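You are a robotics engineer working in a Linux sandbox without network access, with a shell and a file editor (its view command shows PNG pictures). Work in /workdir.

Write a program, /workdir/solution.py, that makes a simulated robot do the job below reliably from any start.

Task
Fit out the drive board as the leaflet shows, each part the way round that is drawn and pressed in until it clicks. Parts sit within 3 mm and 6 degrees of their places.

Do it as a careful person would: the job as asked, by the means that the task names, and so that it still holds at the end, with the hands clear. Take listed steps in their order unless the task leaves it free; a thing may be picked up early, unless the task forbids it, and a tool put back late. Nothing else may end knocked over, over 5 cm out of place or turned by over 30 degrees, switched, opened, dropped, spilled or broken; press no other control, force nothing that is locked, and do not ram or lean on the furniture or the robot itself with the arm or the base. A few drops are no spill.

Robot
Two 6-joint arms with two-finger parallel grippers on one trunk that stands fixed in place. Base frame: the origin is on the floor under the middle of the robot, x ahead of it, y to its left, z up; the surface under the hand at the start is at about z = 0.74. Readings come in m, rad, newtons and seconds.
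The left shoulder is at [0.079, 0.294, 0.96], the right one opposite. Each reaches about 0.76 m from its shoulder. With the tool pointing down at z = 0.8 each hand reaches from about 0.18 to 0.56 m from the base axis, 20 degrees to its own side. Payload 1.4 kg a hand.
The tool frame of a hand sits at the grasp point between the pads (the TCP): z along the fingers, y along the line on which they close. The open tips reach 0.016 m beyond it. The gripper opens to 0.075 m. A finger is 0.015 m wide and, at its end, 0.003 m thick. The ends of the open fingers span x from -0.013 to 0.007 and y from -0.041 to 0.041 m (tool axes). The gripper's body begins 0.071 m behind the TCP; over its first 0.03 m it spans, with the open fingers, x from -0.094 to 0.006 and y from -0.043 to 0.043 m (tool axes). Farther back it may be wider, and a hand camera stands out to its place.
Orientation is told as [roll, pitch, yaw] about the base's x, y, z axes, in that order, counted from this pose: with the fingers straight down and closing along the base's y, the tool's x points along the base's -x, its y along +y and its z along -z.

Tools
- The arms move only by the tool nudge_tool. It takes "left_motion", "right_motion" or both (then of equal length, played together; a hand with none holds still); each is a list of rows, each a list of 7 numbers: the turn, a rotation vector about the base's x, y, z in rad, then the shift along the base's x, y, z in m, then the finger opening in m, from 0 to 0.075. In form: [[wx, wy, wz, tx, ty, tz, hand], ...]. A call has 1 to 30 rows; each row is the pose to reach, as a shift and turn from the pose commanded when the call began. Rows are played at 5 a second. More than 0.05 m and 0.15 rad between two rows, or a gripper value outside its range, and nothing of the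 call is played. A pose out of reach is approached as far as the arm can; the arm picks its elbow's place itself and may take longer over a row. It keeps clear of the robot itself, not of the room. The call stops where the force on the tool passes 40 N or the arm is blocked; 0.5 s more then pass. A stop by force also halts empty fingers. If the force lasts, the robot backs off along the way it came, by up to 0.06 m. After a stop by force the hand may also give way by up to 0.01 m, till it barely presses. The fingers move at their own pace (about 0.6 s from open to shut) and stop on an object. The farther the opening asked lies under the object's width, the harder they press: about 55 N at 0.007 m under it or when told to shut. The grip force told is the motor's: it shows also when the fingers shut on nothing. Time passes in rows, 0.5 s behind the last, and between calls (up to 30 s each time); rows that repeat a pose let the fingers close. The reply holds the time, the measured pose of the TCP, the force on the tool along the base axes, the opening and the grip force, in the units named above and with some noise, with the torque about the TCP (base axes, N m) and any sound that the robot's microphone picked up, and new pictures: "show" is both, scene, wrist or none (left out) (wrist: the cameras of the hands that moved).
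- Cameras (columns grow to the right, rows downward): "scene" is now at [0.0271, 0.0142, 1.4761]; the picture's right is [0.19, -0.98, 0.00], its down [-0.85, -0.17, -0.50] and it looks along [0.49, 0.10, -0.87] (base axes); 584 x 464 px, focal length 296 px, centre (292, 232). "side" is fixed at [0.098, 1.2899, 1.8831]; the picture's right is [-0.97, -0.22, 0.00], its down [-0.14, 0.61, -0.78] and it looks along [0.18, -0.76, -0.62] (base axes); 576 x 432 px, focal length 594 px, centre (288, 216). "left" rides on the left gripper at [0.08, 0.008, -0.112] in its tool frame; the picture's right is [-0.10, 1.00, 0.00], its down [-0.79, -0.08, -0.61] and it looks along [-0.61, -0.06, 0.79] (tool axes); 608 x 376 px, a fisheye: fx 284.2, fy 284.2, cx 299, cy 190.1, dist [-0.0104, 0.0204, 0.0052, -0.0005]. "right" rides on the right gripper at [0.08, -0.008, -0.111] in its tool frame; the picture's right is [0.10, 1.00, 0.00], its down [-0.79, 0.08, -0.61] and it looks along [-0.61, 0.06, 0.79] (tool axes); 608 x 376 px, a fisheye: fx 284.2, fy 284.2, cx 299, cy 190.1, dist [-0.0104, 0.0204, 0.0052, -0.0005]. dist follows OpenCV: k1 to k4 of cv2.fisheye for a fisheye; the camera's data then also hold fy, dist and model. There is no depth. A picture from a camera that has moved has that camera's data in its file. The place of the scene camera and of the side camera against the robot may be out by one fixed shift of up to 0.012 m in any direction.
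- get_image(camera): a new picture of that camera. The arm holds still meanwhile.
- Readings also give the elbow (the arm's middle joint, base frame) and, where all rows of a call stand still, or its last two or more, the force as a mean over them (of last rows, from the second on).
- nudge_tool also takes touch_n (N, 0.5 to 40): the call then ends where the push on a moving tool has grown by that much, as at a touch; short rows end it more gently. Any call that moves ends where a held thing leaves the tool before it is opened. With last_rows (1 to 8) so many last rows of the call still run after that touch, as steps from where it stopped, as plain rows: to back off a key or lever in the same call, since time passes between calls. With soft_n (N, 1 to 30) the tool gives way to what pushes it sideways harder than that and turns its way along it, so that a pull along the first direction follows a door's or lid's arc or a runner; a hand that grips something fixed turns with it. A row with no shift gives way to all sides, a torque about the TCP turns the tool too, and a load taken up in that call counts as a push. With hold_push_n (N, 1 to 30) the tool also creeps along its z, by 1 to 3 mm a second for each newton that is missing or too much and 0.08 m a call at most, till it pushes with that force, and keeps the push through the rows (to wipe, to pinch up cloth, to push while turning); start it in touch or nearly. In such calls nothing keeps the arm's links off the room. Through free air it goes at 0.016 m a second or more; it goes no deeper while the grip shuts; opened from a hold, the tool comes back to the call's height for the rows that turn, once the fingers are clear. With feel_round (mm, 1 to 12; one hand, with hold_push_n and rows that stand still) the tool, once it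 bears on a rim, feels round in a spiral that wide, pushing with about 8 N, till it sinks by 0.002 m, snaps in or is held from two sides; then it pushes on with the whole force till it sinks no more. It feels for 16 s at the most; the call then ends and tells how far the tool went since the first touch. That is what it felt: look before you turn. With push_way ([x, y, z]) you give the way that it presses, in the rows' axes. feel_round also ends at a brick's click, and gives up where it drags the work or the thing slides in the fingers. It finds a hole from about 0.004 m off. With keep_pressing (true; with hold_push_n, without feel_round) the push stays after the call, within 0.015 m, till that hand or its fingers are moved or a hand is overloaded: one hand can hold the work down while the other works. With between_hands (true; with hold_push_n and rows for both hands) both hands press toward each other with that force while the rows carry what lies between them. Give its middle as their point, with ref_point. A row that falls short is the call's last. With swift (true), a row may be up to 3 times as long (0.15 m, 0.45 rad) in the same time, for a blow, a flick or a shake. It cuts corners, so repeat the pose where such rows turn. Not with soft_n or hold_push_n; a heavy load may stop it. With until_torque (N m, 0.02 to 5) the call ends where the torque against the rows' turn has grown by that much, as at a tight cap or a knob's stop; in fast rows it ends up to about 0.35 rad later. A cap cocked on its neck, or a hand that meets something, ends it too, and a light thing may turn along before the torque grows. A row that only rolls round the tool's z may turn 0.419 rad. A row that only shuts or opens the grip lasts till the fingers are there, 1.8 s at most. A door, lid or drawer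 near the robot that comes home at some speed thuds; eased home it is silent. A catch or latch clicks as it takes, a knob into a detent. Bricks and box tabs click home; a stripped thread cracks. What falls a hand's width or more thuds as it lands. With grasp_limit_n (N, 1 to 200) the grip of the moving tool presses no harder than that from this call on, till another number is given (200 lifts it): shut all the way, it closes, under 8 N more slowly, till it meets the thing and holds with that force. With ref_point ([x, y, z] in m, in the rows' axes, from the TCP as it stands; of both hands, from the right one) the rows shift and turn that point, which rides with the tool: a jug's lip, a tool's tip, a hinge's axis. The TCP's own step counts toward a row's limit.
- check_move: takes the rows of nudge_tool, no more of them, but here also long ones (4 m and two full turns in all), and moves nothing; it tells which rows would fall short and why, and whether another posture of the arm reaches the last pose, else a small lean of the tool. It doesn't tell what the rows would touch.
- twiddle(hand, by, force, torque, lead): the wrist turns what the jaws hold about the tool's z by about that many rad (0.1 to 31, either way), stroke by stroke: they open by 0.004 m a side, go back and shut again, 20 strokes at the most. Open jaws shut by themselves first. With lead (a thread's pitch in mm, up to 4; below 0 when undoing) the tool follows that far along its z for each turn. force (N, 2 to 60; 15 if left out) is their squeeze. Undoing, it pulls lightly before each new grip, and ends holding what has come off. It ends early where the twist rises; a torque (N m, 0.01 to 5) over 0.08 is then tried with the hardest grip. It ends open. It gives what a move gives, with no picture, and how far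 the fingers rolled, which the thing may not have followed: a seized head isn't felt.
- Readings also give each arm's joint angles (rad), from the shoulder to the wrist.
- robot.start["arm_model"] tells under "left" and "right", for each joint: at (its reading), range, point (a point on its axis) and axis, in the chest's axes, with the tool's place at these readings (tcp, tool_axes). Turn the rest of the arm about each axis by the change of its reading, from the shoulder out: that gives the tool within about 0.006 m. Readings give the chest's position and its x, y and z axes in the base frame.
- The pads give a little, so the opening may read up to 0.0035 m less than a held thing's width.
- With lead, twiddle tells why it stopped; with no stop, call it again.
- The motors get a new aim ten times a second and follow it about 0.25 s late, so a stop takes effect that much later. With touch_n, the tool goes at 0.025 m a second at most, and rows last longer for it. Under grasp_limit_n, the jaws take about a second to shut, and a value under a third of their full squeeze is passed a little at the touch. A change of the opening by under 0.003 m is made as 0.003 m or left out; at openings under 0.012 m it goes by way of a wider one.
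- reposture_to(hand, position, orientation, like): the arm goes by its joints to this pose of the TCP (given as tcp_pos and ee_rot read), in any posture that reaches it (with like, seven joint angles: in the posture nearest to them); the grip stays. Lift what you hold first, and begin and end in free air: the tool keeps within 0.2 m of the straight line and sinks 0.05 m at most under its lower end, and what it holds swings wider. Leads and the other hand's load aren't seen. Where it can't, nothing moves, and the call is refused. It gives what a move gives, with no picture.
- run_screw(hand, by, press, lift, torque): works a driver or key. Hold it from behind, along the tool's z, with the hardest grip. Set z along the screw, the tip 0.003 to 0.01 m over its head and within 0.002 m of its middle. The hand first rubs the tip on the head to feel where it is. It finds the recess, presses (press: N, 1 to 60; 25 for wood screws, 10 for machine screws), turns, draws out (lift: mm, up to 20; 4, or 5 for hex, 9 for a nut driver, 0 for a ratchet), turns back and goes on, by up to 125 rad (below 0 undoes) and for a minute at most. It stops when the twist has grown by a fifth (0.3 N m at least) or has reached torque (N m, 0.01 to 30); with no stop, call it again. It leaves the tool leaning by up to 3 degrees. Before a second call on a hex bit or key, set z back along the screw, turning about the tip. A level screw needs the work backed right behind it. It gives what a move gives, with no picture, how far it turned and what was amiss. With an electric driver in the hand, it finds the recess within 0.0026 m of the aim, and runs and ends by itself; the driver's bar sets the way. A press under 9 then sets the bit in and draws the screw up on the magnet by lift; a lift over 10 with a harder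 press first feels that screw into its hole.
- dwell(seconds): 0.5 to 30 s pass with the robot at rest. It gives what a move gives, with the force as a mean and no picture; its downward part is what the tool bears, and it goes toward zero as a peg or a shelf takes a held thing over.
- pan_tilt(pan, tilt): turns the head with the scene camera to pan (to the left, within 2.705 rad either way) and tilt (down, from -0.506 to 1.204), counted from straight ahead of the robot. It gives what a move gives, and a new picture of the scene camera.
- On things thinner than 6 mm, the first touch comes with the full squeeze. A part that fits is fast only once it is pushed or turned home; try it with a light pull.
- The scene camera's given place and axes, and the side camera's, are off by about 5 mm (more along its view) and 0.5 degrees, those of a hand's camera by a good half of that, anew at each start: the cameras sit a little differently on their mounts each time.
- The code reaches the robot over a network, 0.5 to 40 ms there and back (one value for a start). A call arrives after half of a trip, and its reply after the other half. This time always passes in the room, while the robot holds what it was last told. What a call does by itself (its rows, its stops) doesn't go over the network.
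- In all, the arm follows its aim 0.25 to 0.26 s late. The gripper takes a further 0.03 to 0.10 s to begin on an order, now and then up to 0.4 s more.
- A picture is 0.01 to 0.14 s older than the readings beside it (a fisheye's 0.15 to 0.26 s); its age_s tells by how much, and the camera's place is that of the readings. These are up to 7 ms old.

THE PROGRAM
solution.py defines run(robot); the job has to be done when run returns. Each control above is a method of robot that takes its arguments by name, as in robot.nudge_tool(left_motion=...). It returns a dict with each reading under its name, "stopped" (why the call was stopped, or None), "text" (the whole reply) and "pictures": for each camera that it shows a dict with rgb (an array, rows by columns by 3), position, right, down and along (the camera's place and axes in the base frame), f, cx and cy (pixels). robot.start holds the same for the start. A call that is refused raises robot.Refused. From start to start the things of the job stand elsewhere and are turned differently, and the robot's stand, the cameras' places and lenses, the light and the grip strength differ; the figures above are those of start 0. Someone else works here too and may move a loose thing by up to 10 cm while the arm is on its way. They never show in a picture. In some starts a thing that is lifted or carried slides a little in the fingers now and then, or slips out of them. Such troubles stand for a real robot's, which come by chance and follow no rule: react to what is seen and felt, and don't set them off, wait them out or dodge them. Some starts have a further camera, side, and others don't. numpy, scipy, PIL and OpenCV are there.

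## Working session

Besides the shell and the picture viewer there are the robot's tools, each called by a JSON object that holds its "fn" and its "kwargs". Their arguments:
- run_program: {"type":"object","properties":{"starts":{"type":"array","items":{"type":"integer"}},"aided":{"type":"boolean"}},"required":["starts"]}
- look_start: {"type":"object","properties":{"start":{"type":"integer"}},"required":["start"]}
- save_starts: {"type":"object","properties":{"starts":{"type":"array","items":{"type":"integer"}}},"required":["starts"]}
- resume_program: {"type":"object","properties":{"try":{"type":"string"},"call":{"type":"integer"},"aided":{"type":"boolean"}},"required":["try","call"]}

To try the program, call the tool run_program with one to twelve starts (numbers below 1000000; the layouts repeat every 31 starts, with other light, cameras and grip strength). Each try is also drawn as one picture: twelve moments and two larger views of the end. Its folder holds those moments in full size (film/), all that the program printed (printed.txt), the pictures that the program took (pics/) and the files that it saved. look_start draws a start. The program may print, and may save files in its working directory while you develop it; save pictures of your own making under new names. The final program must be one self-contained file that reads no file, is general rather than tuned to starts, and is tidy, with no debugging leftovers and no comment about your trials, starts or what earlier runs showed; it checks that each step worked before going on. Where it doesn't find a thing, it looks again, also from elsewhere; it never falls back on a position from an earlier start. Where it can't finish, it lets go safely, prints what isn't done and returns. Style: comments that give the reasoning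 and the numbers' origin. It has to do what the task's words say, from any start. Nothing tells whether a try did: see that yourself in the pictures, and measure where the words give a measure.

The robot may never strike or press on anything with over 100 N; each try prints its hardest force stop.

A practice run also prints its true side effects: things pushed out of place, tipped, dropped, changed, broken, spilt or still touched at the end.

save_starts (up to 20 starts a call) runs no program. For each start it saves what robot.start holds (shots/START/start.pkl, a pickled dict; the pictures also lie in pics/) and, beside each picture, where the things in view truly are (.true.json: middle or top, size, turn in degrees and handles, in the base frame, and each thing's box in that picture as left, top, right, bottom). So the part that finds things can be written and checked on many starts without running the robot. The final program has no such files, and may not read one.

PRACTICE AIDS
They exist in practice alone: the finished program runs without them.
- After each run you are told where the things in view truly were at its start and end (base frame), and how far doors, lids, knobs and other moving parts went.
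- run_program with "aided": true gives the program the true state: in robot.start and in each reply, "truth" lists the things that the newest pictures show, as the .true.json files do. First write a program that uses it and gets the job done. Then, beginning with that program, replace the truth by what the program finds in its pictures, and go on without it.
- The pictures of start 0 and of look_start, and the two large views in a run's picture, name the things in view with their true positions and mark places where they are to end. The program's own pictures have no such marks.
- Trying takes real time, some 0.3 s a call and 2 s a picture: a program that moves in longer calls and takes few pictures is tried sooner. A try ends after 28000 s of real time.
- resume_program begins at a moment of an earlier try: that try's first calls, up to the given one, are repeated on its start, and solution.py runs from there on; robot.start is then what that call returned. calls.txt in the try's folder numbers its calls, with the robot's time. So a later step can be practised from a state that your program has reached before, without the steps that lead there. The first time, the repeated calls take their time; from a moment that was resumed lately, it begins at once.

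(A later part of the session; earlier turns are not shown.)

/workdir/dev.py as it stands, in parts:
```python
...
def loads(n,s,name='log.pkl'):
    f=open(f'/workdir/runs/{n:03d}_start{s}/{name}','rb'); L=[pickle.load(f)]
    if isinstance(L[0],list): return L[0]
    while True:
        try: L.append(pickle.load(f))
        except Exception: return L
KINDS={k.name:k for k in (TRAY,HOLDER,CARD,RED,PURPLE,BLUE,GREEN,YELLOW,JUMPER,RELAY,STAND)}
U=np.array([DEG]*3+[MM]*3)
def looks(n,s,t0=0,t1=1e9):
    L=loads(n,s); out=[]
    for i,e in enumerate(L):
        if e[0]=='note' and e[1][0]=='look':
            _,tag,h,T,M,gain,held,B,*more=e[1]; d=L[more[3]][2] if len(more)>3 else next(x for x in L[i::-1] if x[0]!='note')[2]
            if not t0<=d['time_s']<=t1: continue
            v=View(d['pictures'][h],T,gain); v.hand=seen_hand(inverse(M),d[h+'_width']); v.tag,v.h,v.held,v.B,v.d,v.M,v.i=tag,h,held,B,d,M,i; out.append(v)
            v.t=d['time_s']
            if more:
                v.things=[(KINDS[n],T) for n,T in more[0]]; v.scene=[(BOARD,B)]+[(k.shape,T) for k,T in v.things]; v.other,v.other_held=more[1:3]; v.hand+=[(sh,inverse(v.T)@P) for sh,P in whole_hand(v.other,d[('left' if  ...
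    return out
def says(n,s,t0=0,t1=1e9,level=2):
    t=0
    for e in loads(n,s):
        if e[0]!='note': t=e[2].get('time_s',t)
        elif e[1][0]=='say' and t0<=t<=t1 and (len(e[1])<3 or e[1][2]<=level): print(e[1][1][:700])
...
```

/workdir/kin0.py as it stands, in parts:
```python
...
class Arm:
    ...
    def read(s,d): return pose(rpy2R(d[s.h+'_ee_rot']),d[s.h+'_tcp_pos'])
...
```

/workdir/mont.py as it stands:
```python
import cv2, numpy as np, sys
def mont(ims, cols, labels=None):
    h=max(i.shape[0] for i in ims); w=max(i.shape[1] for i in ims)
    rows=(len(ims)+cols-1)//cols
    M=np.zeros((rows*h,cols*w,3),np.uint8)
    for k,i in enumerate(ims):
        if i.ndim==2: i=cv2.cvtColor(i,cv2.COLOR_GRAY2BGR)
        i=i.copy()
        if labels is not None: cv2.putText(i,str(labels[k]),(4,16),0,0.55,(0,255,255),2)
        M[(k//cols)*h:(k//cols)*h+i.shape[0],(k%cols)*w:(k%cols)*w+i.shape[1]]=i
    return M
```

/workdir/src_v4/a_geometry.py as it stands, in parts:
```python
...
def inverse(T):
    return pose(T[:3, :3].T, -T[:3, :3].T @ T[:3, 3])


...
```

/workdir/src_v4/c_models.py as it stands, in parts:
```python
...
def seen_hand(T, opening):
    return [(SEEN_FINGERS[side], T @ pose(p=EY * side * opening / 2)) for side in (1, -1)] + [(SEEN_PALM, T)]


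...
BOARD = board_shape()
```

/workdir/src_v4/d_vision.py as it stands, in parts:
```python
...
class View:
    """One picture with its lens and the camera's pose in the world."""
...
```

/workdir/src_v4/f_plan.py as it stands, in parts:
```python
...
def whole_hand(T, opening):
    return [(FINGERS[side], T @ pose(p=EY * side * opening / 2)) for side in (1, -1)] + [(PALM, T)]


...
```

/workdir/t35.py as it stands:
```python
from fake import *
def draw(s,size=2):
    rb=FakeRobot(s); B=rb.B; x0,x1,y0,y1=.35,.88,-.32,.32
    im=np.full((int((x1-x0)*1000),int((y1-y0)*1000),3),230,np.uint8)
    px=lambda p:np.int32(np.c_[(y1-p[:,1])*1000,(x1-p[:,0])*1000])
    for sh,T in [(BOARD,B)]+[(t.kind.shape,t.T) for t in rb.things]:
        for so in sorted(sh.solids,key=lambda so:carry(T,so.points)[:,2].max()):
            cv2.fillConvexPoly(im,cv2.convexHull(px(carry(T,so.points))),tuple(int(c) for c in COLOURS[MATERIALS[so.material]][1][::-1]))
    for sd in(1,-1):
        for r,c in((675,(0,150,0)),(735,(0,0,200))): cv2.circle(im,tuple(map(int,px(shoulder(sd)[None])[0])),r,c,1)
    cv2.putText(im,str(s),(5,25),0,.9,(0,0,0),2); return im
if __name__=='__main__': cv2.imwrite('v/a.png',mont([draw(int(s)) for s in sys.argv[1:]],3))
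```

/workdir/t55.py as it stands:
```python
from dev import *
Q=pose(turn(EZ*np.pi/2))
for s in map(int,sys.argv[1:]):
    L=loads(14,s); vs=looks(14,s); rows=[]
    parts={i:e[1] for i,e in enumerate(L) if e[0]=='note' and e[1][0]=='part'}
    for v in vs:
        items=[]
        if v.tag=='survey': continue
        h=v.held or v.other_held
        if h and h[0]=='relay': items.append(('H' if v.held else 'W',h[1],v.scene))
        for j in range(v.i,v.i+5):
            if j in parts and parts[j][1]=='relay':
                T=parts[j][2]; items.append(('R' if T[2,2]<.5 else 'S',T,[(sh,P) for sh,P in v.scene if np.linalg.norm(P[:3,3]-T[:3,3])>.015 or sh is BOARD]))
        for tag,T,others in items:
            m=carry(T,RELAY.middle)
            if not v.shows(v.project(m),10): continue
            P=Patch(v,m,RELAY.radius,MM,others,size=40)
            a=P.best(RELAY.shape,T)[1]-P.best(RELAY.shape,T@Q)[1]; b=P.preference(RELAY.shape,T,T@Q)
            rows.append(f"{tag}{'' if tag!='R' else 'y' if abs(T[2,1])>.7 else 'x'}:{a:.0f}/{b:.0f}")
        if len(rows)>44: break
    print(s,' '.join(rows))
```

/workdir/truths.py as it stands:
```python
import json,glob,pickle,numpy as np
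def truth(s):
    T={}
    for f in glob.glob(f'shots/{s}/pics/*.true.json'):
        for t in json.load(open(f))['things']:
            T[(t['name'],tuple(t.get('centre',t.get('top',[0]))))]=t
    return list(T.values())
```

```bash
cd /workdir && ls -la runs/014_start*/log.pkl | awk '{print $5/1e6, $9}' | tr '\n' ' '; python3 - <<'E'
s=open('dev.py').read()
old=s[s.index("def looks("):s.index("def says(")]
new='''def ilooks(n,s,t0=0,t1=1e9,want=None):
    L=loads(n,s)
    for i,e in enumerate(L):
        if e[0]=='note' and e[1][0]=='look':
            _,tag,h,T,M,gain,held,B,*more=e[1]; d=L[more[3]][2] if len(more)>3 else next(x for x in L[i::-1] if x[0]!='note')[2]
            if not t0<=d['time_s']<=t1 or (want and not want(i,e[1])): continue
            v=View(d['pictures'][h],T,gain); v.hand=seen_hand(inverse(M),d[h+'_width']); v.tag,v.h,v.held,v.B,v.d,v.M,v.i=tag,h,held,B,d,M,i
            v.t=d['time_s']
            if more:
                v.things=[(KINDS[n],T) for n,T in more[0]]; v.scene=[(BOARD,B)]+[(k.shape,T) for k,T in v.things]; v.other,v.other_held=more[1:3]; v.hand+=[(sh,inverse(v.T)@P) for sh,P in whole_hand(v.other,d[('left' if h=='right' else 'right')+'_width'])]
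            yield v
def looks(*a): return list(ilooks(*a))
'''
open('dev.py','w').write(s.replace(old,new))
E
sed -i 's/vs=looks(14,s)/vs=ilooks(14,s)/' t55.py; for s in 22 9 16 27 20 1 5 8 25; do python3 t55.py $s; done
```

```text
264.55 runs/014_start1/log.pkl 120.225 runs/014_start11/log.pkl 143.139 runs/014_start16/log.pkl 227.244 runs/014_start20/log.pkl 438.748 runs/014_start22/log.pkl 139.679 runs/014_start25/log.pkl 165.182 runs/014_start27/log.pkl 110.167 runs/014_start3/log.pkl 154.55 runs/014_start5/log.pkl 143.759 runs/014_start8/log.pkl 205.641 runs/014_start9/log.pkl 22 Rx:-329/-8 Rx:-367/37 H:-455/-60 W:-105/2 W:-288/-53 W:-441/-65 W:-646/-28 H:-222/-17 W:-48/-16 W:-97/-92 W:-292/-112 W:-530/-91 H:-120/-117 W:-103/-5 H:-132/-97 W:-123/-6 H:-191/-109 W:-112/-6 H:-167/-114 H:-275/-115 W:-142/-7 H:-190/-122 W:-119/-6 H:-181/-115 W:-121/-7 H:-180/-115 H:-142/-117 H:-231/-113 W:-137/-7 H:-142/-121 W:-129/-6 H:-190/-113 W:-100/-6 H:-271/-113 H:-314/-101 S:-641/-117 S:-663/-114 S:-266/-70 H:-77/-69 W:-123/0 H:47/-65 W:-88/0 H:141/-60 W:-132/0 H:-7/-60
9 Ry:436/96 Ry:390/86 Ry:186/55 Ry:188/96 H:433/58 W:214/11 W:308/54 W:264/42 W:44/20 H:372/13 W:100/-1 H:179/12 W:55/-1 H:223/14 W:4/-1 S:853/94 Ry:123/-0 Ry:520/106 Ry:350/33 Ry:-63/8 Ry:-266/2 H:184/-18 Ry:-44/-9 Ry:577/4 Ry:783/7 H:579/0 W:630/51 W:646/81 W:988/117 W:894/107 H:84/103 W:-45/-2 H:138/107 W:-29/-3 H:139/106 W:-12/-2 H:129/108 S:721/115
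16 Ry:298/56 Ry:636/104 H:257/135 W:261/9 W:380/61 W:561/88 W:124/75 H:5/140 W:162/-1 H:-129/142 W:101/-1 H:-74/139 W:41/-1 H:-84/145 H:-56/141 S:709/130 Ry:222/71 Ry:0/0 Ry:160/12 Ry:167/42 Ry:1702/221 Ry:1124/177 H:1126/-9 Ry:2367/320 Ry:300/7 Ry:297/7 H:-218/-3 W:527/93 W:517/92 W:608/117 W:570/137 H:329/71 W:183/-1 H:94/93 W:135/-2 H:158/90 W:37/-1 H:151/90 H:115/92 S:774/116
27 Ry:522/57 Ry:378/-25 H:305/-37 W:-45/64 W:2/86 W:205/96 W:578/92 H:630/65 W:165/-0 H:317/68 W:116/-1 H:295/67 W:62/-1 H:354/69 H:320/67 S:809/117 Ry:594/41 Ry:552/7 H:294/-18 W:96/45 W:92/59 W:210/69 W:479/49 H:672/13 W:139/-0 H:357/13 W:154/-1 H:255/12 W:81/-1 H:231/12 H:223/12 S:895/91
20 Ry:85/25 Ry:275/53 H:258/64 W:547/79 W:571/104 W:728/142 W:249/173 H:-314/171 W:136/0 H:-340/187 W:74/0 H:-319/174 W:39/0 S:654/151 Ry:560/114 Ry:335/33 H:-466/-18 W:495/96 H:465/47 Ry:203/11 Ry:461/49 Ry:507/98 H:568/117 W:533/94 W:545/102 W:747/148 W:242/166 H:-275/174 W:126/0 H:-298/196 W:90/0 H:-248/203 W:111/0 H:-315/194 H:-267/189 S:631/149
1 Ry:536/59 Ry:309/-95 H:344/-57 W:39/90 W:19/100 W:198/128 W:767/135 H:321/112 W:166/-1 H:238/114 W:92/-2 H:290/116 W:-36/-2 H:251/118 H:263/113 S:791/134 Ry:512/6 Ry:686/10 H:215/-0 S:-3/10 S:692/126 S:417/130 H:264/138 W:-72/-0 H:206/128 W:-12/-0 H:166/128 W:-19/0 H:116/132 S:765/136
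5 Ry:716/118 Rx:-756/-121 Ry:30/1 Ry:-138/-9 Ry:276/-6 Ry:234/-53 H:262/41 W:165/74 W:109/102 W:349/123 W:804/128 H:254/115 W:97/-1 H:214/117 W:18/-2 H:245/116 W:-26/-2 S:761/131 Ry:89/-12 Ry:-69/-27 H:233/4 Ry:407/5 Ry:361/6 Ry:393/6 H:590/-1 W:438/74 W:476/111 W:848/144 W:962/140 H:186/145 W:23/0 H:121/140 W:-21/-0 H:123/147 W:-20/0 H:164/150 S:687/131
8 Ry:5/26 Ry:62/40 H:-29/72 W:483/49 W:491/75 W:499/85 W:34/72 H:310/112 W:151/-0 H:149/123 W:39/-2 H:80/128 W:-23/-1 S:809/144 Ry:2094/267 Ry:1985/265 H:1375/240 W:-6/1 H:1234/228 W:15/6 H:950/203 W:49/10 H:1118/215 H:1161/218 S:650/128
25 Ry:845/68 Ry:1094/113 H:898/165 W:354/23 W:496/84 W:703/124 W:-189/111 H:173/167 W:42/-0 H:86/174 W:22/-0 H:183/168 W:-23/0 S:754/155 Ry:459/5 Ry:653/8 H:550/0 W:75/-4 H:581/-0 W:107/6 H:584/0 W:60/8 H:625/0 S:77/32
```

```bash
cd /workdir && ls runs/014_start13/pics | wc -l; ls runs/014_start13/pics | grep png | sed -n '95,150p' | tr '\n' ' '; grep -n "" runs/014_start13/calls.txt | awk 'NR%25==0' | cut -c1-100 | head -30; python3 t35.py 13 5 2>/dev/null >/dev/null
```

```text
262
355_left.png 358_left.png 360_left.png 366_right.png 370_left.png 374_left.png 376_left.png 380_left.png 383_left.png 388_right.png 391_right.png 394_right.png 397_right.png 401_right.png 407_left.png 413_right.png 417_left.png 421_left.png 423_left.png 426_left.png 430_left.png 434_right.png 437_right.png 440_right.png 443_right.png 447_right.png 453_left.png 458_right.png 462_left.png 466_left.png 468_left.png 471_left.png 475_left.png 479_right.png 482_right.png 484_right.png 488_right.png 25:25 82.6 s nudge_tool
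50:50 117.2 s nudge_tool
75:75 170.9 s nudge_tool
100:100 195.3 s nudge_tool
125:125 247.1 s nudge_tool
150:150 281.0 s nudge_tool
175:175 338.9 s nudge_tool
200:200 376.9 s nudge_tool
225:225 416.7 s nudge_tool
250:250 452.2 s nudge_tool
275:275 496.2 s nudge_tool
300:300 533.0 s nudge_tool
325:325 586.2 s nudge_tool
350:350 748.7 s nudge_tool
375:375 873.8 s nudge_tool
400:400 1023.0 s nudge_tool
425:425 1169.7 s nudge_tool
```

View /workdir/v/a.png

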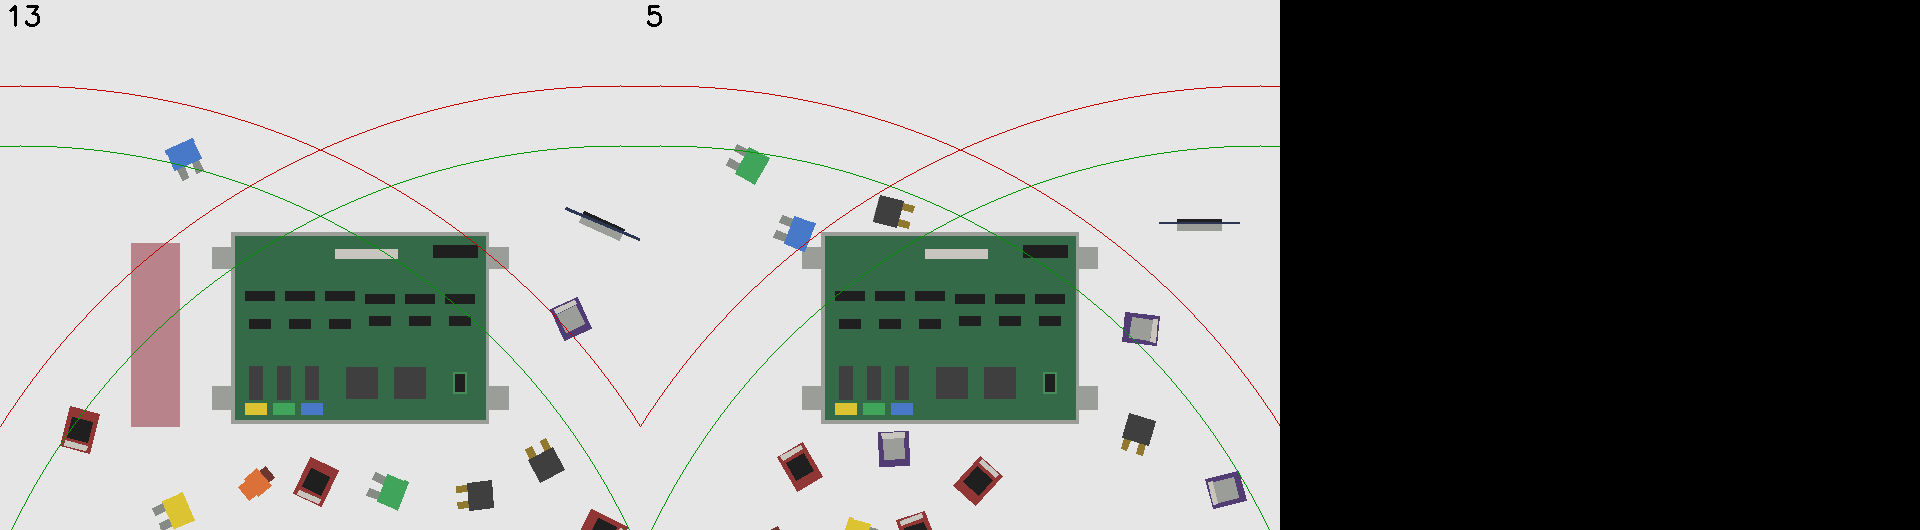

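```bash
cd /workdir && python3 - <<'E'
from dev import *
fs=sorted(glob.glob('runs/014_start13/pics/*_left.png'))
fs=[f for f in fs if 305<=int(f.split('/')[-1][:3])<=345]
print([f.split('/')[-1] for f in fs])
out=[]
for f in fs[:9]:
    im=cv2.imread(f); im=(255*(im/255.)**.75).astype(np.uint8); cv2.putText(im,f.split('/')[-1][:3],(5,20),0,.7,(0,255,255),2); out.append(im)
cv2.imwrite('v/a.png',mont(out,3))
E
```

```text
['324_left.png', '328_left.png', '333_left.png', '344_left.png']
```

View /workdir/v/a.png

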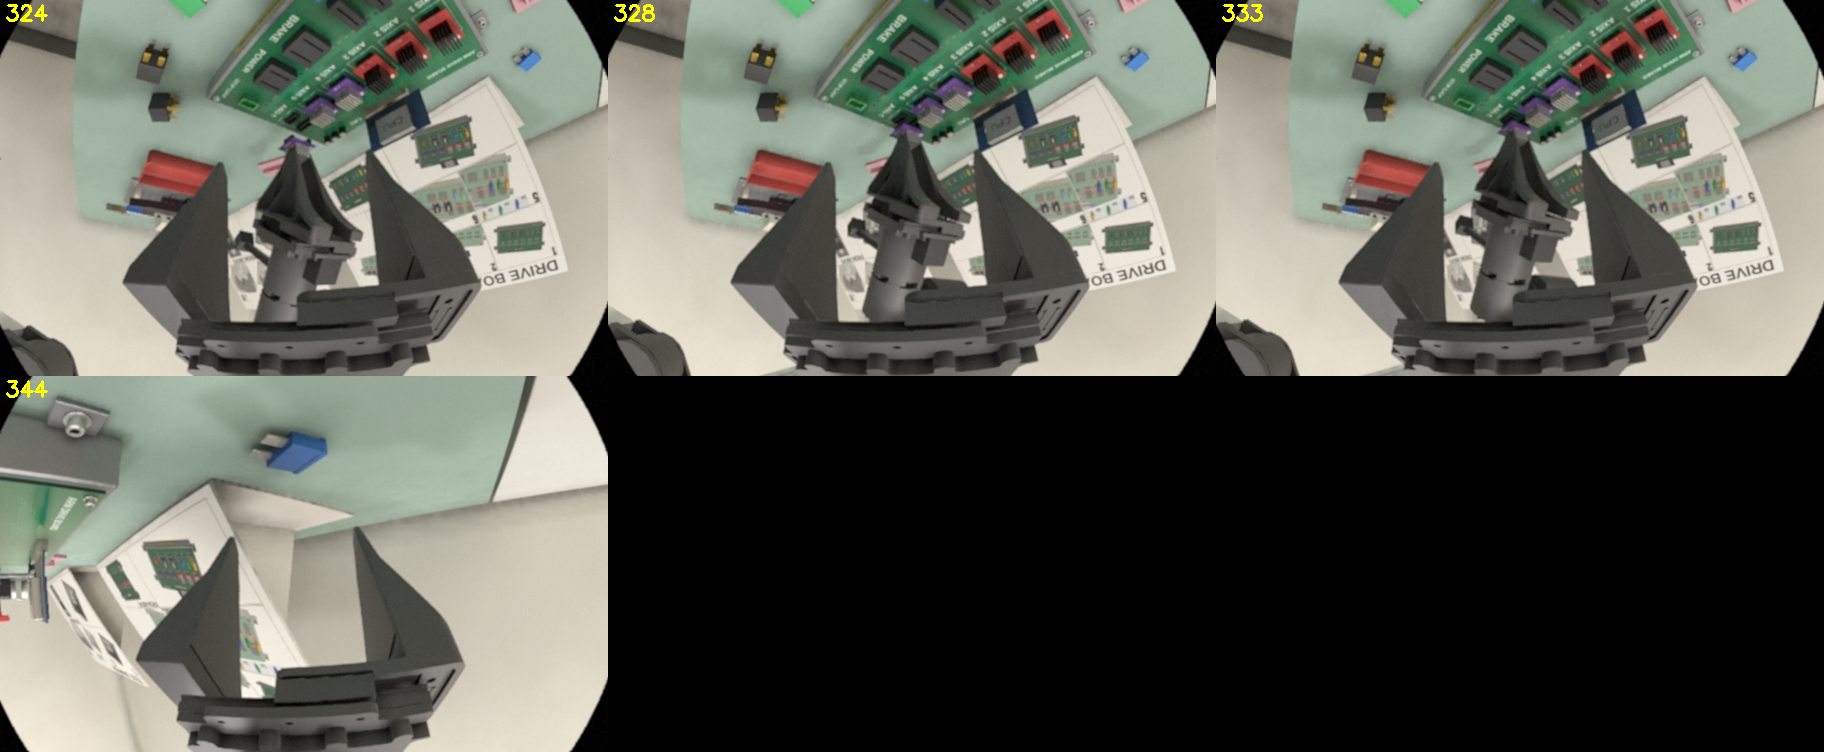

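```bash
cd /workdir && python3 - <<'E'
from dev import *
fs=sorted(glob.glob('runs/014_start13/pics/*_left.png'))
fs=[f for f in fs if 345<=int(f.split('/')[-1][:3])<=385]
out=[]
for f in fs[:9]:
    im=cv2.imread(f); im=(255*(im/255.)**.75).astype(np.uint8); cv2.putText(im,f.split('/')[-1][:3],(5,20),0,.7,(0,255,255),2); out.append(im)
cv2.imwrite('v/a.png',mont(out,3))
E
sed -n '310,330p' runs/014_start13/calls.txt | tr '\n' ';'
```

```text
310 549.1 s nudge_tool;311 550.6 s nudge_tool;312 551.8 s nudge_tool;313 555.0 s nudge_tool;314 556.1 s nudge_tool;315 556.8 s nudge_tool;316 560.4 s nudge_tool;317 563.7 s nudge_tool;318 564.4 s nudge_tool;319 568.9 s nudge_tool;320 569.6 s nudge_tool;321 577.3 s nudge_tool;322 580.2 s nudge_tool;323 583.3 s nudge_tool;324 585.4 s nudge_tool;325 586.2 s nudge_tool;326 600.4 s nudge_tool;327 602.5 s nudge_tool;328 605.4 s nudge_tool;329 606.2 s nudge_tool;330 621.5 s nudge_tool;
```

View /workdir/v/a.png

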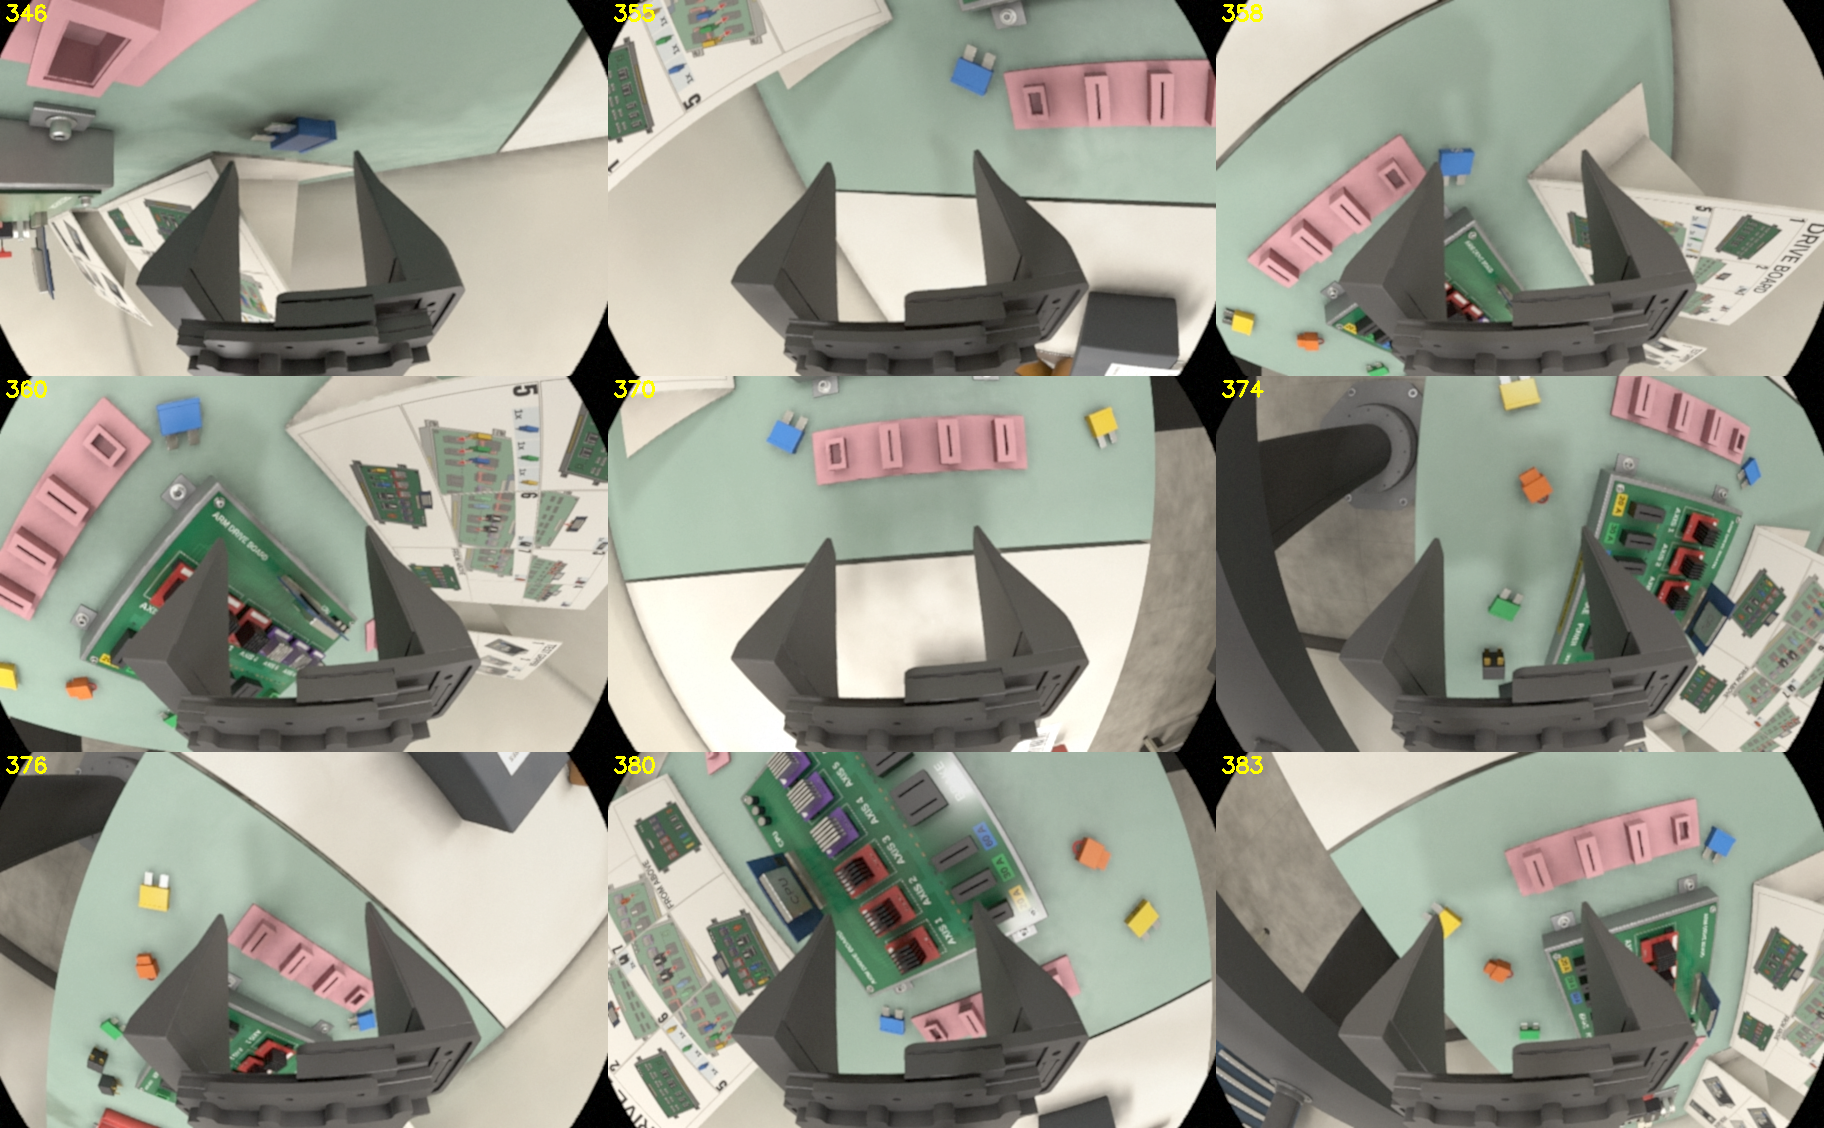

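```bash
cd /workdir && wc -l src/*.py && cat build.sh && cat src/a_geometry.py src/b_shapes.py
```

```text
    83 src/a_geometry.py
    99 src/b_shapes.py
   157 src/c_models.py
   260 src/d_vision.py
   276 src/e_arm.py
   458 src/f_plan.py
   303 src/g_bench.py
   124 src/h_travel.py
   437 src/i_job.py
    11 src/j_run.py
  2208 total
#!/bin/sh
cd /workdir; cat src/*.py "$@" > solution.py; python3 -m py_compile solution.py
import functools
import itertools
import re

import cv2
import numpy as np
from scipy.ndimage import median_filter, minimum_filter
from scipy.spatial import ConvexHull
from scipy.spatial.distance import cdist
from scipy.spatial.transform import Rotation

MM = 0.001
DEG = np.pi / 180
EX, EY, EZ = np.eye(3)
HALF_TURN = np.diag([-1.0, -1.0, 1.0, 1.0])

# ---------------------------------------------------------------- geometry


def turn(vector):
    return cv2.Rodrigues(np.asarray(vector, float))[0]


def turn_vector(R):
    return Rotation.from_matrix(R[:3, :3]).as_rotvec()


def pose(R=None, p=(0, 0, 0)):
    T = np.eye(4)
    if R is not None:
        T[:3, :3] = R
    T[:3, 3] = p
    return T


def poses(R, p):
    """A flat stack of poses from stacks of axes and of places that broadcast against each other."""
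    T = np.zeros((*np.broadcast_shapes(R.shape[:-2], p.shape[:-1]), 4, 4))
    T[..., :3, :3], T[..., :3, 3], T[..., 3, 3] = R, p, 1
    return T.reshape(-1, 4, 4)


def inverse(T):
    return pose(T[:3, :3].T, -T[:3, :3].T @ T[:3, 3])


def carry(T, points):
    return np.asarray(points, float) @ T[:3, :3].T + T[:3, 3]


def carry_all(stack, points):
    stack = np.float32(stack)
    return np.float32(points) @ stack[:, :3, :3].transpose(0, 2, 1) + stack[:, None, :3, 3]


def turned(T, vector, about):
    """T turned about a point of the outer frame."""
    return pose(turn(vector), about) @ shifted(T, -about)


def shifted(T, by):
    return pose(T[:3, :3], T[:3, 3] + by)


def twisted(T, twist):
    """T turned by twist[:3] about its own origin and shifted by twist[3:], both in the outer frame."""
    return pose(turn(twist[:3]) @ T[:3, :3], T[:3, 3] + twist[3:])


def twist_between(A, B):
    return np.r_[turn_vector(B[:3, :3] @ A[:3, :3].T), B[:3, 3] - A[:3, 3]]


def gap(A, B):
    """Distance (m) and angle (rad) between two poses."""
    twist = twist_between(A, B)
    return np.linalg.norm(twist[3:]), np.linalg.norm(twist[:3])


def unit(v):
    return v / (np.linalg.norm(v, axis=-1, keepdims=True) + 1e-12)


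# ---------------------------------------------------------------- shapes made of convex solids

# Typical colours (RGB) of each material on upright faces and on top, in pictures that are balanced on the bench mat.
COLOURS = dict(
    mat=((90, 110, 100), (132, 157, 144)), pcb=((31, 60, 42), (52, 106, 72)), black=((16, 18, 16), (31, 31, 31)),
    grey=((22, 25, 22), (62, 63, 62)), steel=((86, 92, 87), (155, 158, 152)), white=((88, 92, 80), (200, 197, 190)),
    red=((88, 35, 31), (144, 55, 53)), purple=((41, 30, 60), (81, 60, 116)), yellow=((98, 82, 24), (220, 195, 50)),
    green=((30, 75, 41), (64, 165, 90)), blue=((27, 50, 86), (72, 120, 200)), orange=((90, 46, 22), (219, 112, 57)),
    gold=((82, 68, 28), (145, 120, 47)), navy=((29, 38, 56), (43, 55, 82)), pink=((94, 57, 59), (185, 131, 140)),
    socket=((18, 55, 25), (70, 140, 88)), finger=((44, 45, 44), (52, 53, 52)), wire=((60, 25, 22), (108, 55, 46)),
    blade=((70, 75, 71), (135, 139, 134)))
MATERIALS = list(COLOURS)
# A face is a material on an upright side (even numbers) or on top (odd ones).
PALETTE = np.array(list(COLOURS.values()), float).reshape(-1, 3)
MAT_SHADE, MAT_FACE, PCB_FACE = 0, 1, 3


def looks_of(material):
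    """A material's side and top as usual, and in two rarer looks: tops glare in the lamp, and metal mirrors what is near."""
    side, top = np.array(COLOURS[material], float)
    if material == "blade":
        return [side, 0.35 * side, 0.9 * PALETTE[MAT_FACE]], [top, 0.35 * top, top + 85]
    if material in ("steel", "gold"):
        return [side, (side + COLOURS["mat"][1]) / 2, 0.9 * PALETTE[MAT_FACE]], [top, top + 50, (250, 250, 245)]
    glare = 0 if material in ("mat", "finger") else 35
    return [side] * 3, [top, top + glare, top + 2.3 * glare]


LOOKS = np.array([looks_of(material) for material in MATERIALS]).reshape(-1, 3, 3)
LOOK_ODDS = np.float32([1, 0.7, 0.5])


class Solid:
    """The convex hull of some points (mm), with its face planes and its sharp edges (m)."""

    def __init__(self, points, material, edges=True):
        self.points = np.asarray(points, float) * MM
        self.material = MATERIALS.index(material)
        equations = ConvexHull(self.points).equations
        self.planes = equations[np.unique(equations.round(5) + 0.0, axis=0, return_index=True)[1]]
        self.centre = self.points.mean(0)
        self.radius = np.linalg.norm(self.points - self.centre, axis=1).max()
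        on = np.abs(self.points @ self.planes[:, :3].T + self.planes[:, 3]) < 1e-7
        pairs = itertools.combinations(range(len(self.points)), 2)
        self.edges = [(i, j) for i, j in pairs if edges and (on[i] & on[j]).sum() >= 2]


def box(xs, ys, zs, material, edges=True):
    """A box from its ranges in mm; a single number stands for that width about zero."""
    spans = [(-s / 2, s / 2) if np.isscalar(s) else s for s in (xs, ys, zs)]
    return Solid(list(itertools.product(*spans)), material, edges)


def about(middle, width):
    return middle - width / 2, middle + width / 2


class Shape:
    """A rigid set of solids, with points spread along their edges for fitting to pictures."""

    def __init__(self, solids, spacing=1.5):
        self.solids = solids
        self.corners = np.vstack([s.points for s in solids])
        self.centres = np.array([s.centre for s in solids])
        self.radii = np.array([s.radius for s in solids])
        rows = [np.zeros((0, 7))]
        for k, s in enumerate(solids):
            for i, j in s.edges:
                a, b = s.points[i], s.points[j]
                n = int(min(np.linalg.norm(b - a) / (spacing * MM), 60))
                f = (np.arange(n)[:, None] + 1) / (n + 1)
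                rows.append(np.c_[a + f * (b - a), np.tile(unit(b - a), (n, 1)), np.full(n, k)])
        rows = np.vstack(rows)
        self.edge_points, self.edge_ways, self.edge_solid = rows[:, :3], rows[:, 3:6], rows[:, 6].astype(int)


def cast(scene, origin, rays):
    """First hits of unit rays on a list of (shape, pose): depth, thing, solid, material and face normal."""
    n = len(rays)
    depth, normal = np.full(n, np.inf), np.zeros((n, 3))
    thing, solid, material = np.full((3, n), -1)
    for number, (shape, T) in enumerate(scene):
        o, d = (origin - T[:3, 3]) @ T[:3, :3], rays @ T[:3, :3]
        to = shape.centres - o
        reach = np.sqrt(np.maximum((to ** 2).sum(1) - shape.radii ** 2, 0))
        near = to @ d.T >= np.where(reach > 0, reach, -np.inf)[:, None]
        for k in np.flatnonzero(near.any(1)):
            s, idx = shape.solids[k], np.flatnonzero(near[k])
            rate = s.planes[:, :3] @ d[idx].T + 1e-15
            t = -(s.planes[:, :3] @ o + s.planes[:, 3])[:, None] / rate
            enter = np.where(rate < 0, t, -np.inf)
            first = enter.max(0)
            hit = (first < np.where(rate > 0, t, np.inf).min(0)) & (first > 0) & (first < depth[idx])
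            idx = idx[hit]
            depth[idx], thing[idx], solid[idx], material[idx] = first[hit], number, k, s.material
            normal[idx] = s.planes[enter[:, hit].argmax(0), :3] @ T[:3, :3].T
    return depth, thing, solid, material, normal
```

```bash
cd /workdir && cat src/c_models.py
```

```text
# ---------------------------------------------------------------- the things of the job
# All sizes are in mm and were measured on close pictures. The board's frame has its origin in the middle of the
# circuit board's top, x to the back, y to the left. A part's frame lies under its pins, turned as the leaflet draws it.

BENCH = 0.74
BOARD_HEIGHT = 28 * MM


def finger_solids(side, rings):
    """A finger with its pad in the plane y = 0, from rings of (z, thickness, front x, back x) in the tool's frame."""
    corners = [[(x, side * y, z) for x in (front, back) for y in (0, thick)] for z, thick, front, back in rings]
    return [Solid(a + b, "finger") for a, b in zip(corners, corners[1:])]


# The fingers as the hand's own camera sees their outline.
SEEN_RINGS = [(16, 1.8, 6.5, -6.9), (-12, 6.8, 6.5, -27.3), (-50, 22.7, 6.5, -49.9)]
SEEN_FINGERS = {side: Shape(finger_solids(side, SEEN_RINGS)
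                            + [box((-94, 6.5), sorted((0, 25 * side)), (-100, -50.01), "finger", edges=False)])
                for side in (1, -1)}
SEEN_PALM = Shape([box((-94, 6.5), 86, (-100, -62), "finger", edges=False)])


def seen_hand(T, opening):
    return [(SEEN_FINGERS[side], T @ pose(p=EY * side * opening / 2)) for side in (1, -1)] + [(SEEN_PALM, T)]


def both_fingers(opening):
    return Shape([Solid(s.points / MM + EY * side * opening / 2 / MM, "finger", bool(s.edges))
                  for side in (1, -1) for s in SEEN_FINGERS[side].solids] + SEEN_PALM.solids)


def resting_poses(shape, weight_centre):
    """The poses in which a shape lies still on a level top, with the angle (rad) that it takes to tip each over."""
    hull, rests = ConvexHull(shape.corners), []
    for plane in hull.equations[np.unique(hull.equations.round(4) + 0.0, axis=0, return_index=True)[1]]:
        R = Rotation.align_vectors([-EZ], [plane[:3]])[0].as_matrix()
        points = (shape.corners - weight_centre) @ R.T
        height = -points[:, 2].min()
        foot = points[points[:, 2] < 1e-6 - height, :2]
        tip = np.arctan2(-ConvexHull(foot, qhull_options="QJ").equations[:, 2].max(), height)
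        if tip > 7 * DEG:
            rests.append((pose(R, EZ * height - R @ weight_centre), tip))
    return rests


class Kind:
    """A kind of thing: its shape, the colour that gives it away, and how it may be held.

    A grip is a block of the part, the axis (0: x, 1: y, 2: z) along which the jaws close on it, and its cost for
    plugging in: best are jaws that close across the slot, for they centre the part where it matters. A grip
    without that cost is over the pins, and only good for moving the part on the bench.
    """

    def __init__(self, name, colour, solids, weight_centre=(0, 0, 0), grips=(), either_way=False):
        self.name, self.colour, self.shape = name, colour, Shape(solids, 1.0 if grips else 2.0)
        self.grips, self.either_way = grips, either_way
        self.middle = (self.shape.corners.min(0) + self.shape.corners.max(0)) / 2
        self.radius = np.linalg.norm(self.shape.corners - self.middle, axis=1).max()
        self.weight_centre = np.array(weight_centre) * MM
        self.rests = resting_poses(self.shape, self.weight_centre) if grips else [(np.eye(4), 1.0)]
        # A part that is the same either way round looks alike on opposite sides.
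        self.distinct_rests = [(T, tip) for T, tip in self.rests if not either_way or T[2, :2].sum() > -0.1]


def driver(colour, length, sink_material, height):
    sink, plate = box(20, 20, (10.6, height), sink_material), box(length, 30, (9, 10.6), colour)
    pins = length / 2 - 6
    solids = [sink, plate, box(about(length / 2 - 3.5, 4.3), 22.4, (10.6, 10.65), "white"),
              box(about(pins, 4.9), 24, (0, 9), "black"), box(about(-pins, 4.9), 16, (0, 9), "black")]
    return Kind(colour + " driver", colour, solids, (0, 0, height / 2), [(sink, 0, 0.2), (sink, 1, 0)])


def fuse(colour):
    solids = [box(29, 8.8, (12, 30.3), colour), box(30, 10, (30.3, 34), colour)]
    solids += [box(about(x, 7.5), 1, (0, 12), "blade") for x in (-8.15, 8.15)]
    body = box(30, 10, (12, 34), colour)
    grips = [(body, 0, 2), (body, 1, 0), (box(22, 10, (0, 34), colour), 2, None)]
    return Kind(colour + " fuse", colour, solids, (0, 0, 22), grips, True)


def relay():
    body = box(28, 28, (11, 36), "grey")
    solids = [box(27.2, 27.2, (11.3, 35.8), "grey"), box(22.2, 6.2, (35.8, 35.85), "steel")]  # its edges are rounded
    solids += [box(about(x, 6.1), about(y, 0.8), (0, 11), "gold") for x in (-8.2, 8.2) for y in (-8.6, 8.6)]
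    return Kind("relay", "grey", solids, (0, 0, 22), [(body, 0, 0.8), (body, 1, 0), (box(22, 18, (0, 36), "grey"), 2, None)], True)


def jumper():
    body = box(22, 14, (9.4, 26.2), "orange")
    solids = [body, box(16.2, 8, (0, 9.4), "orange"), box(14, 3, (26.2, 34), "wire", edges=False)]
    return Kind("loop jumper", "orange", solids, (0, 0, 16), [(body, 0, 0.8), (body, 1, 0)], True)


def card():
    cover = box((-8, -0.8), 44, (24, 54), "steel")
    solids = [cover, box(1.6, 80, (8, 56), "navy"), box((0.8, 3.8), 44, (24, 54), "black"),
              box(1.6, about(-6, 57), (0, 8), "gold")]
    return Kind("processor card", "navy", solids, (-2, 0, 35), [(cover, 1, 0), (box((-8, 3.8), 44, (24, 54), "steel"), 0, 0)])


CARD, RELAY, JUMPER = card(), relay(), jumper()
RED, PURPLE = driver("red", 40, "black", 30.6), driver("purple", 34, "steel", 25.6)
BLUE, GREEN, YELLOW = fuse("blue"), fuse("green"), fuse("yellow")

STAND = Kind("card stand", "pink", [box(44, 84, (0, 5), "pink"), box(12, about(-6.4, 66), (5, 16), "pink")])
IN_STAND = pose(p=EZ * 8 * MM)
HOLDER = Kind("fuse holder", "pink", [box(184, 48, (0, 5), "pink"), box(about(69, 16), 26, (5, 15), "pink")]
              + [box(about(x, 16), 36, (5, 20), "pink") for x in (-69, -23, 23)])
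TRAY = Kind("scrap tray", "red", [box(144, 94, (0, 3), "red", edges=False)]
            + [box(150, about(y, 3), (0, 28), "red") for y in (-48.5, 48.5)]
            + [box(about(x, 3), 94, (0, 28), "red") for x in (-73.5, 73.5)], either_way=True)


class Seat:
    """A place on the board: the kind that goes there, its pose when home, and how deep the socket is."""

    def __init__(self, name, kind, x, y, z, mouth):
        self.name, self.kind, self.T, self.depth = name, kind, pose(p=np.array([x, y, z]) * MM), (mouth - z) * MM


# The leaflet's steps 2 to 7. Within a step, the places farthest from the side that the hand comes from are first.
STEPS = [
    [Seat("CPU", CARD, 74.1, 0, 1.5, 9.5)],
    [Seat(f"axis {3 - k}", RED, 18, 20 + 40 * k, 0, 5.3) for k in range(3)],
    [Seat(f"axis {4 + k}", PURPLE, 18, -20 - 40 * k, 0, 5.3) for k in range(3)],
    [Seat("fuse", kind, -55, y, 1.7, 13.7) for kind, y in ((BLUE, 48), (GREEN, 76), (YELLOW, 104))],
    [Seat("brake", RELAY, -55, -2, 1.65, 12.65), Seat("power", RELAY, -55, -50, 1.65, 12.65)],
    [Seat("stop loop", JUMPER, -55, -100, 0.3, 9.7)],
]
SEATS = [seat for step in STEPS for seat in step]


def board_shape():
    solids = [box(184, 250, (-1.6, 0), "pcb"), box(191.4, 257.4, (-28, -2.7), "steel"),
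              box(about(74.1, 9.1), about(-6.07, 62.1), (0, 9.5), "white"),
              box(about(77, 12), (-117, -73), (0, 15), "black", edges=False)]
    for x, side in itertools.product((-70, 70), (1, -1)):
        solids += [box(about(x, 22), about(138 * side, 20), (-28, -25), "steel", edges=False),
                   box(about(x, 10), about(140 * side, 10), (-25, -19), "steel", edges=False)]
    for seat in SEATS:
        x, y = seat.T[:2, 3] / MM
        if seat.kind in (RED, PURPLE):
            pins = 14 if seat.kind is RED else 11
            solids += [box(about(x + a, 9.3), about(y, w), (0, 5.3), "black") for a, w in ((pins, 28.35), (-pins, 20.35))]
        elif seat.kind is RELAY:
            solids += [box(about(x, 31.8), about(y, 31.8), (0, 12.65), "grey")]
        elif seat.kind is JUMPER:
            solids += [box(about(x, 20.8), about(y, 13), (0, 9.7), "socket"), box(about(x, 17), about(y, 9), (1, 9.75), "black")]
        elif seat.kind is not CARD:
            solids += [box(about(x, 33.7), about(y, 12.85), (0, 13.7), "grey"),
                       box(about(-81, 10.2), about(y, 20.4), (-1, 0.05), seat.kind.colour)]
    return Shape(solids, 2.0)


BOARD = board_shape()
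```

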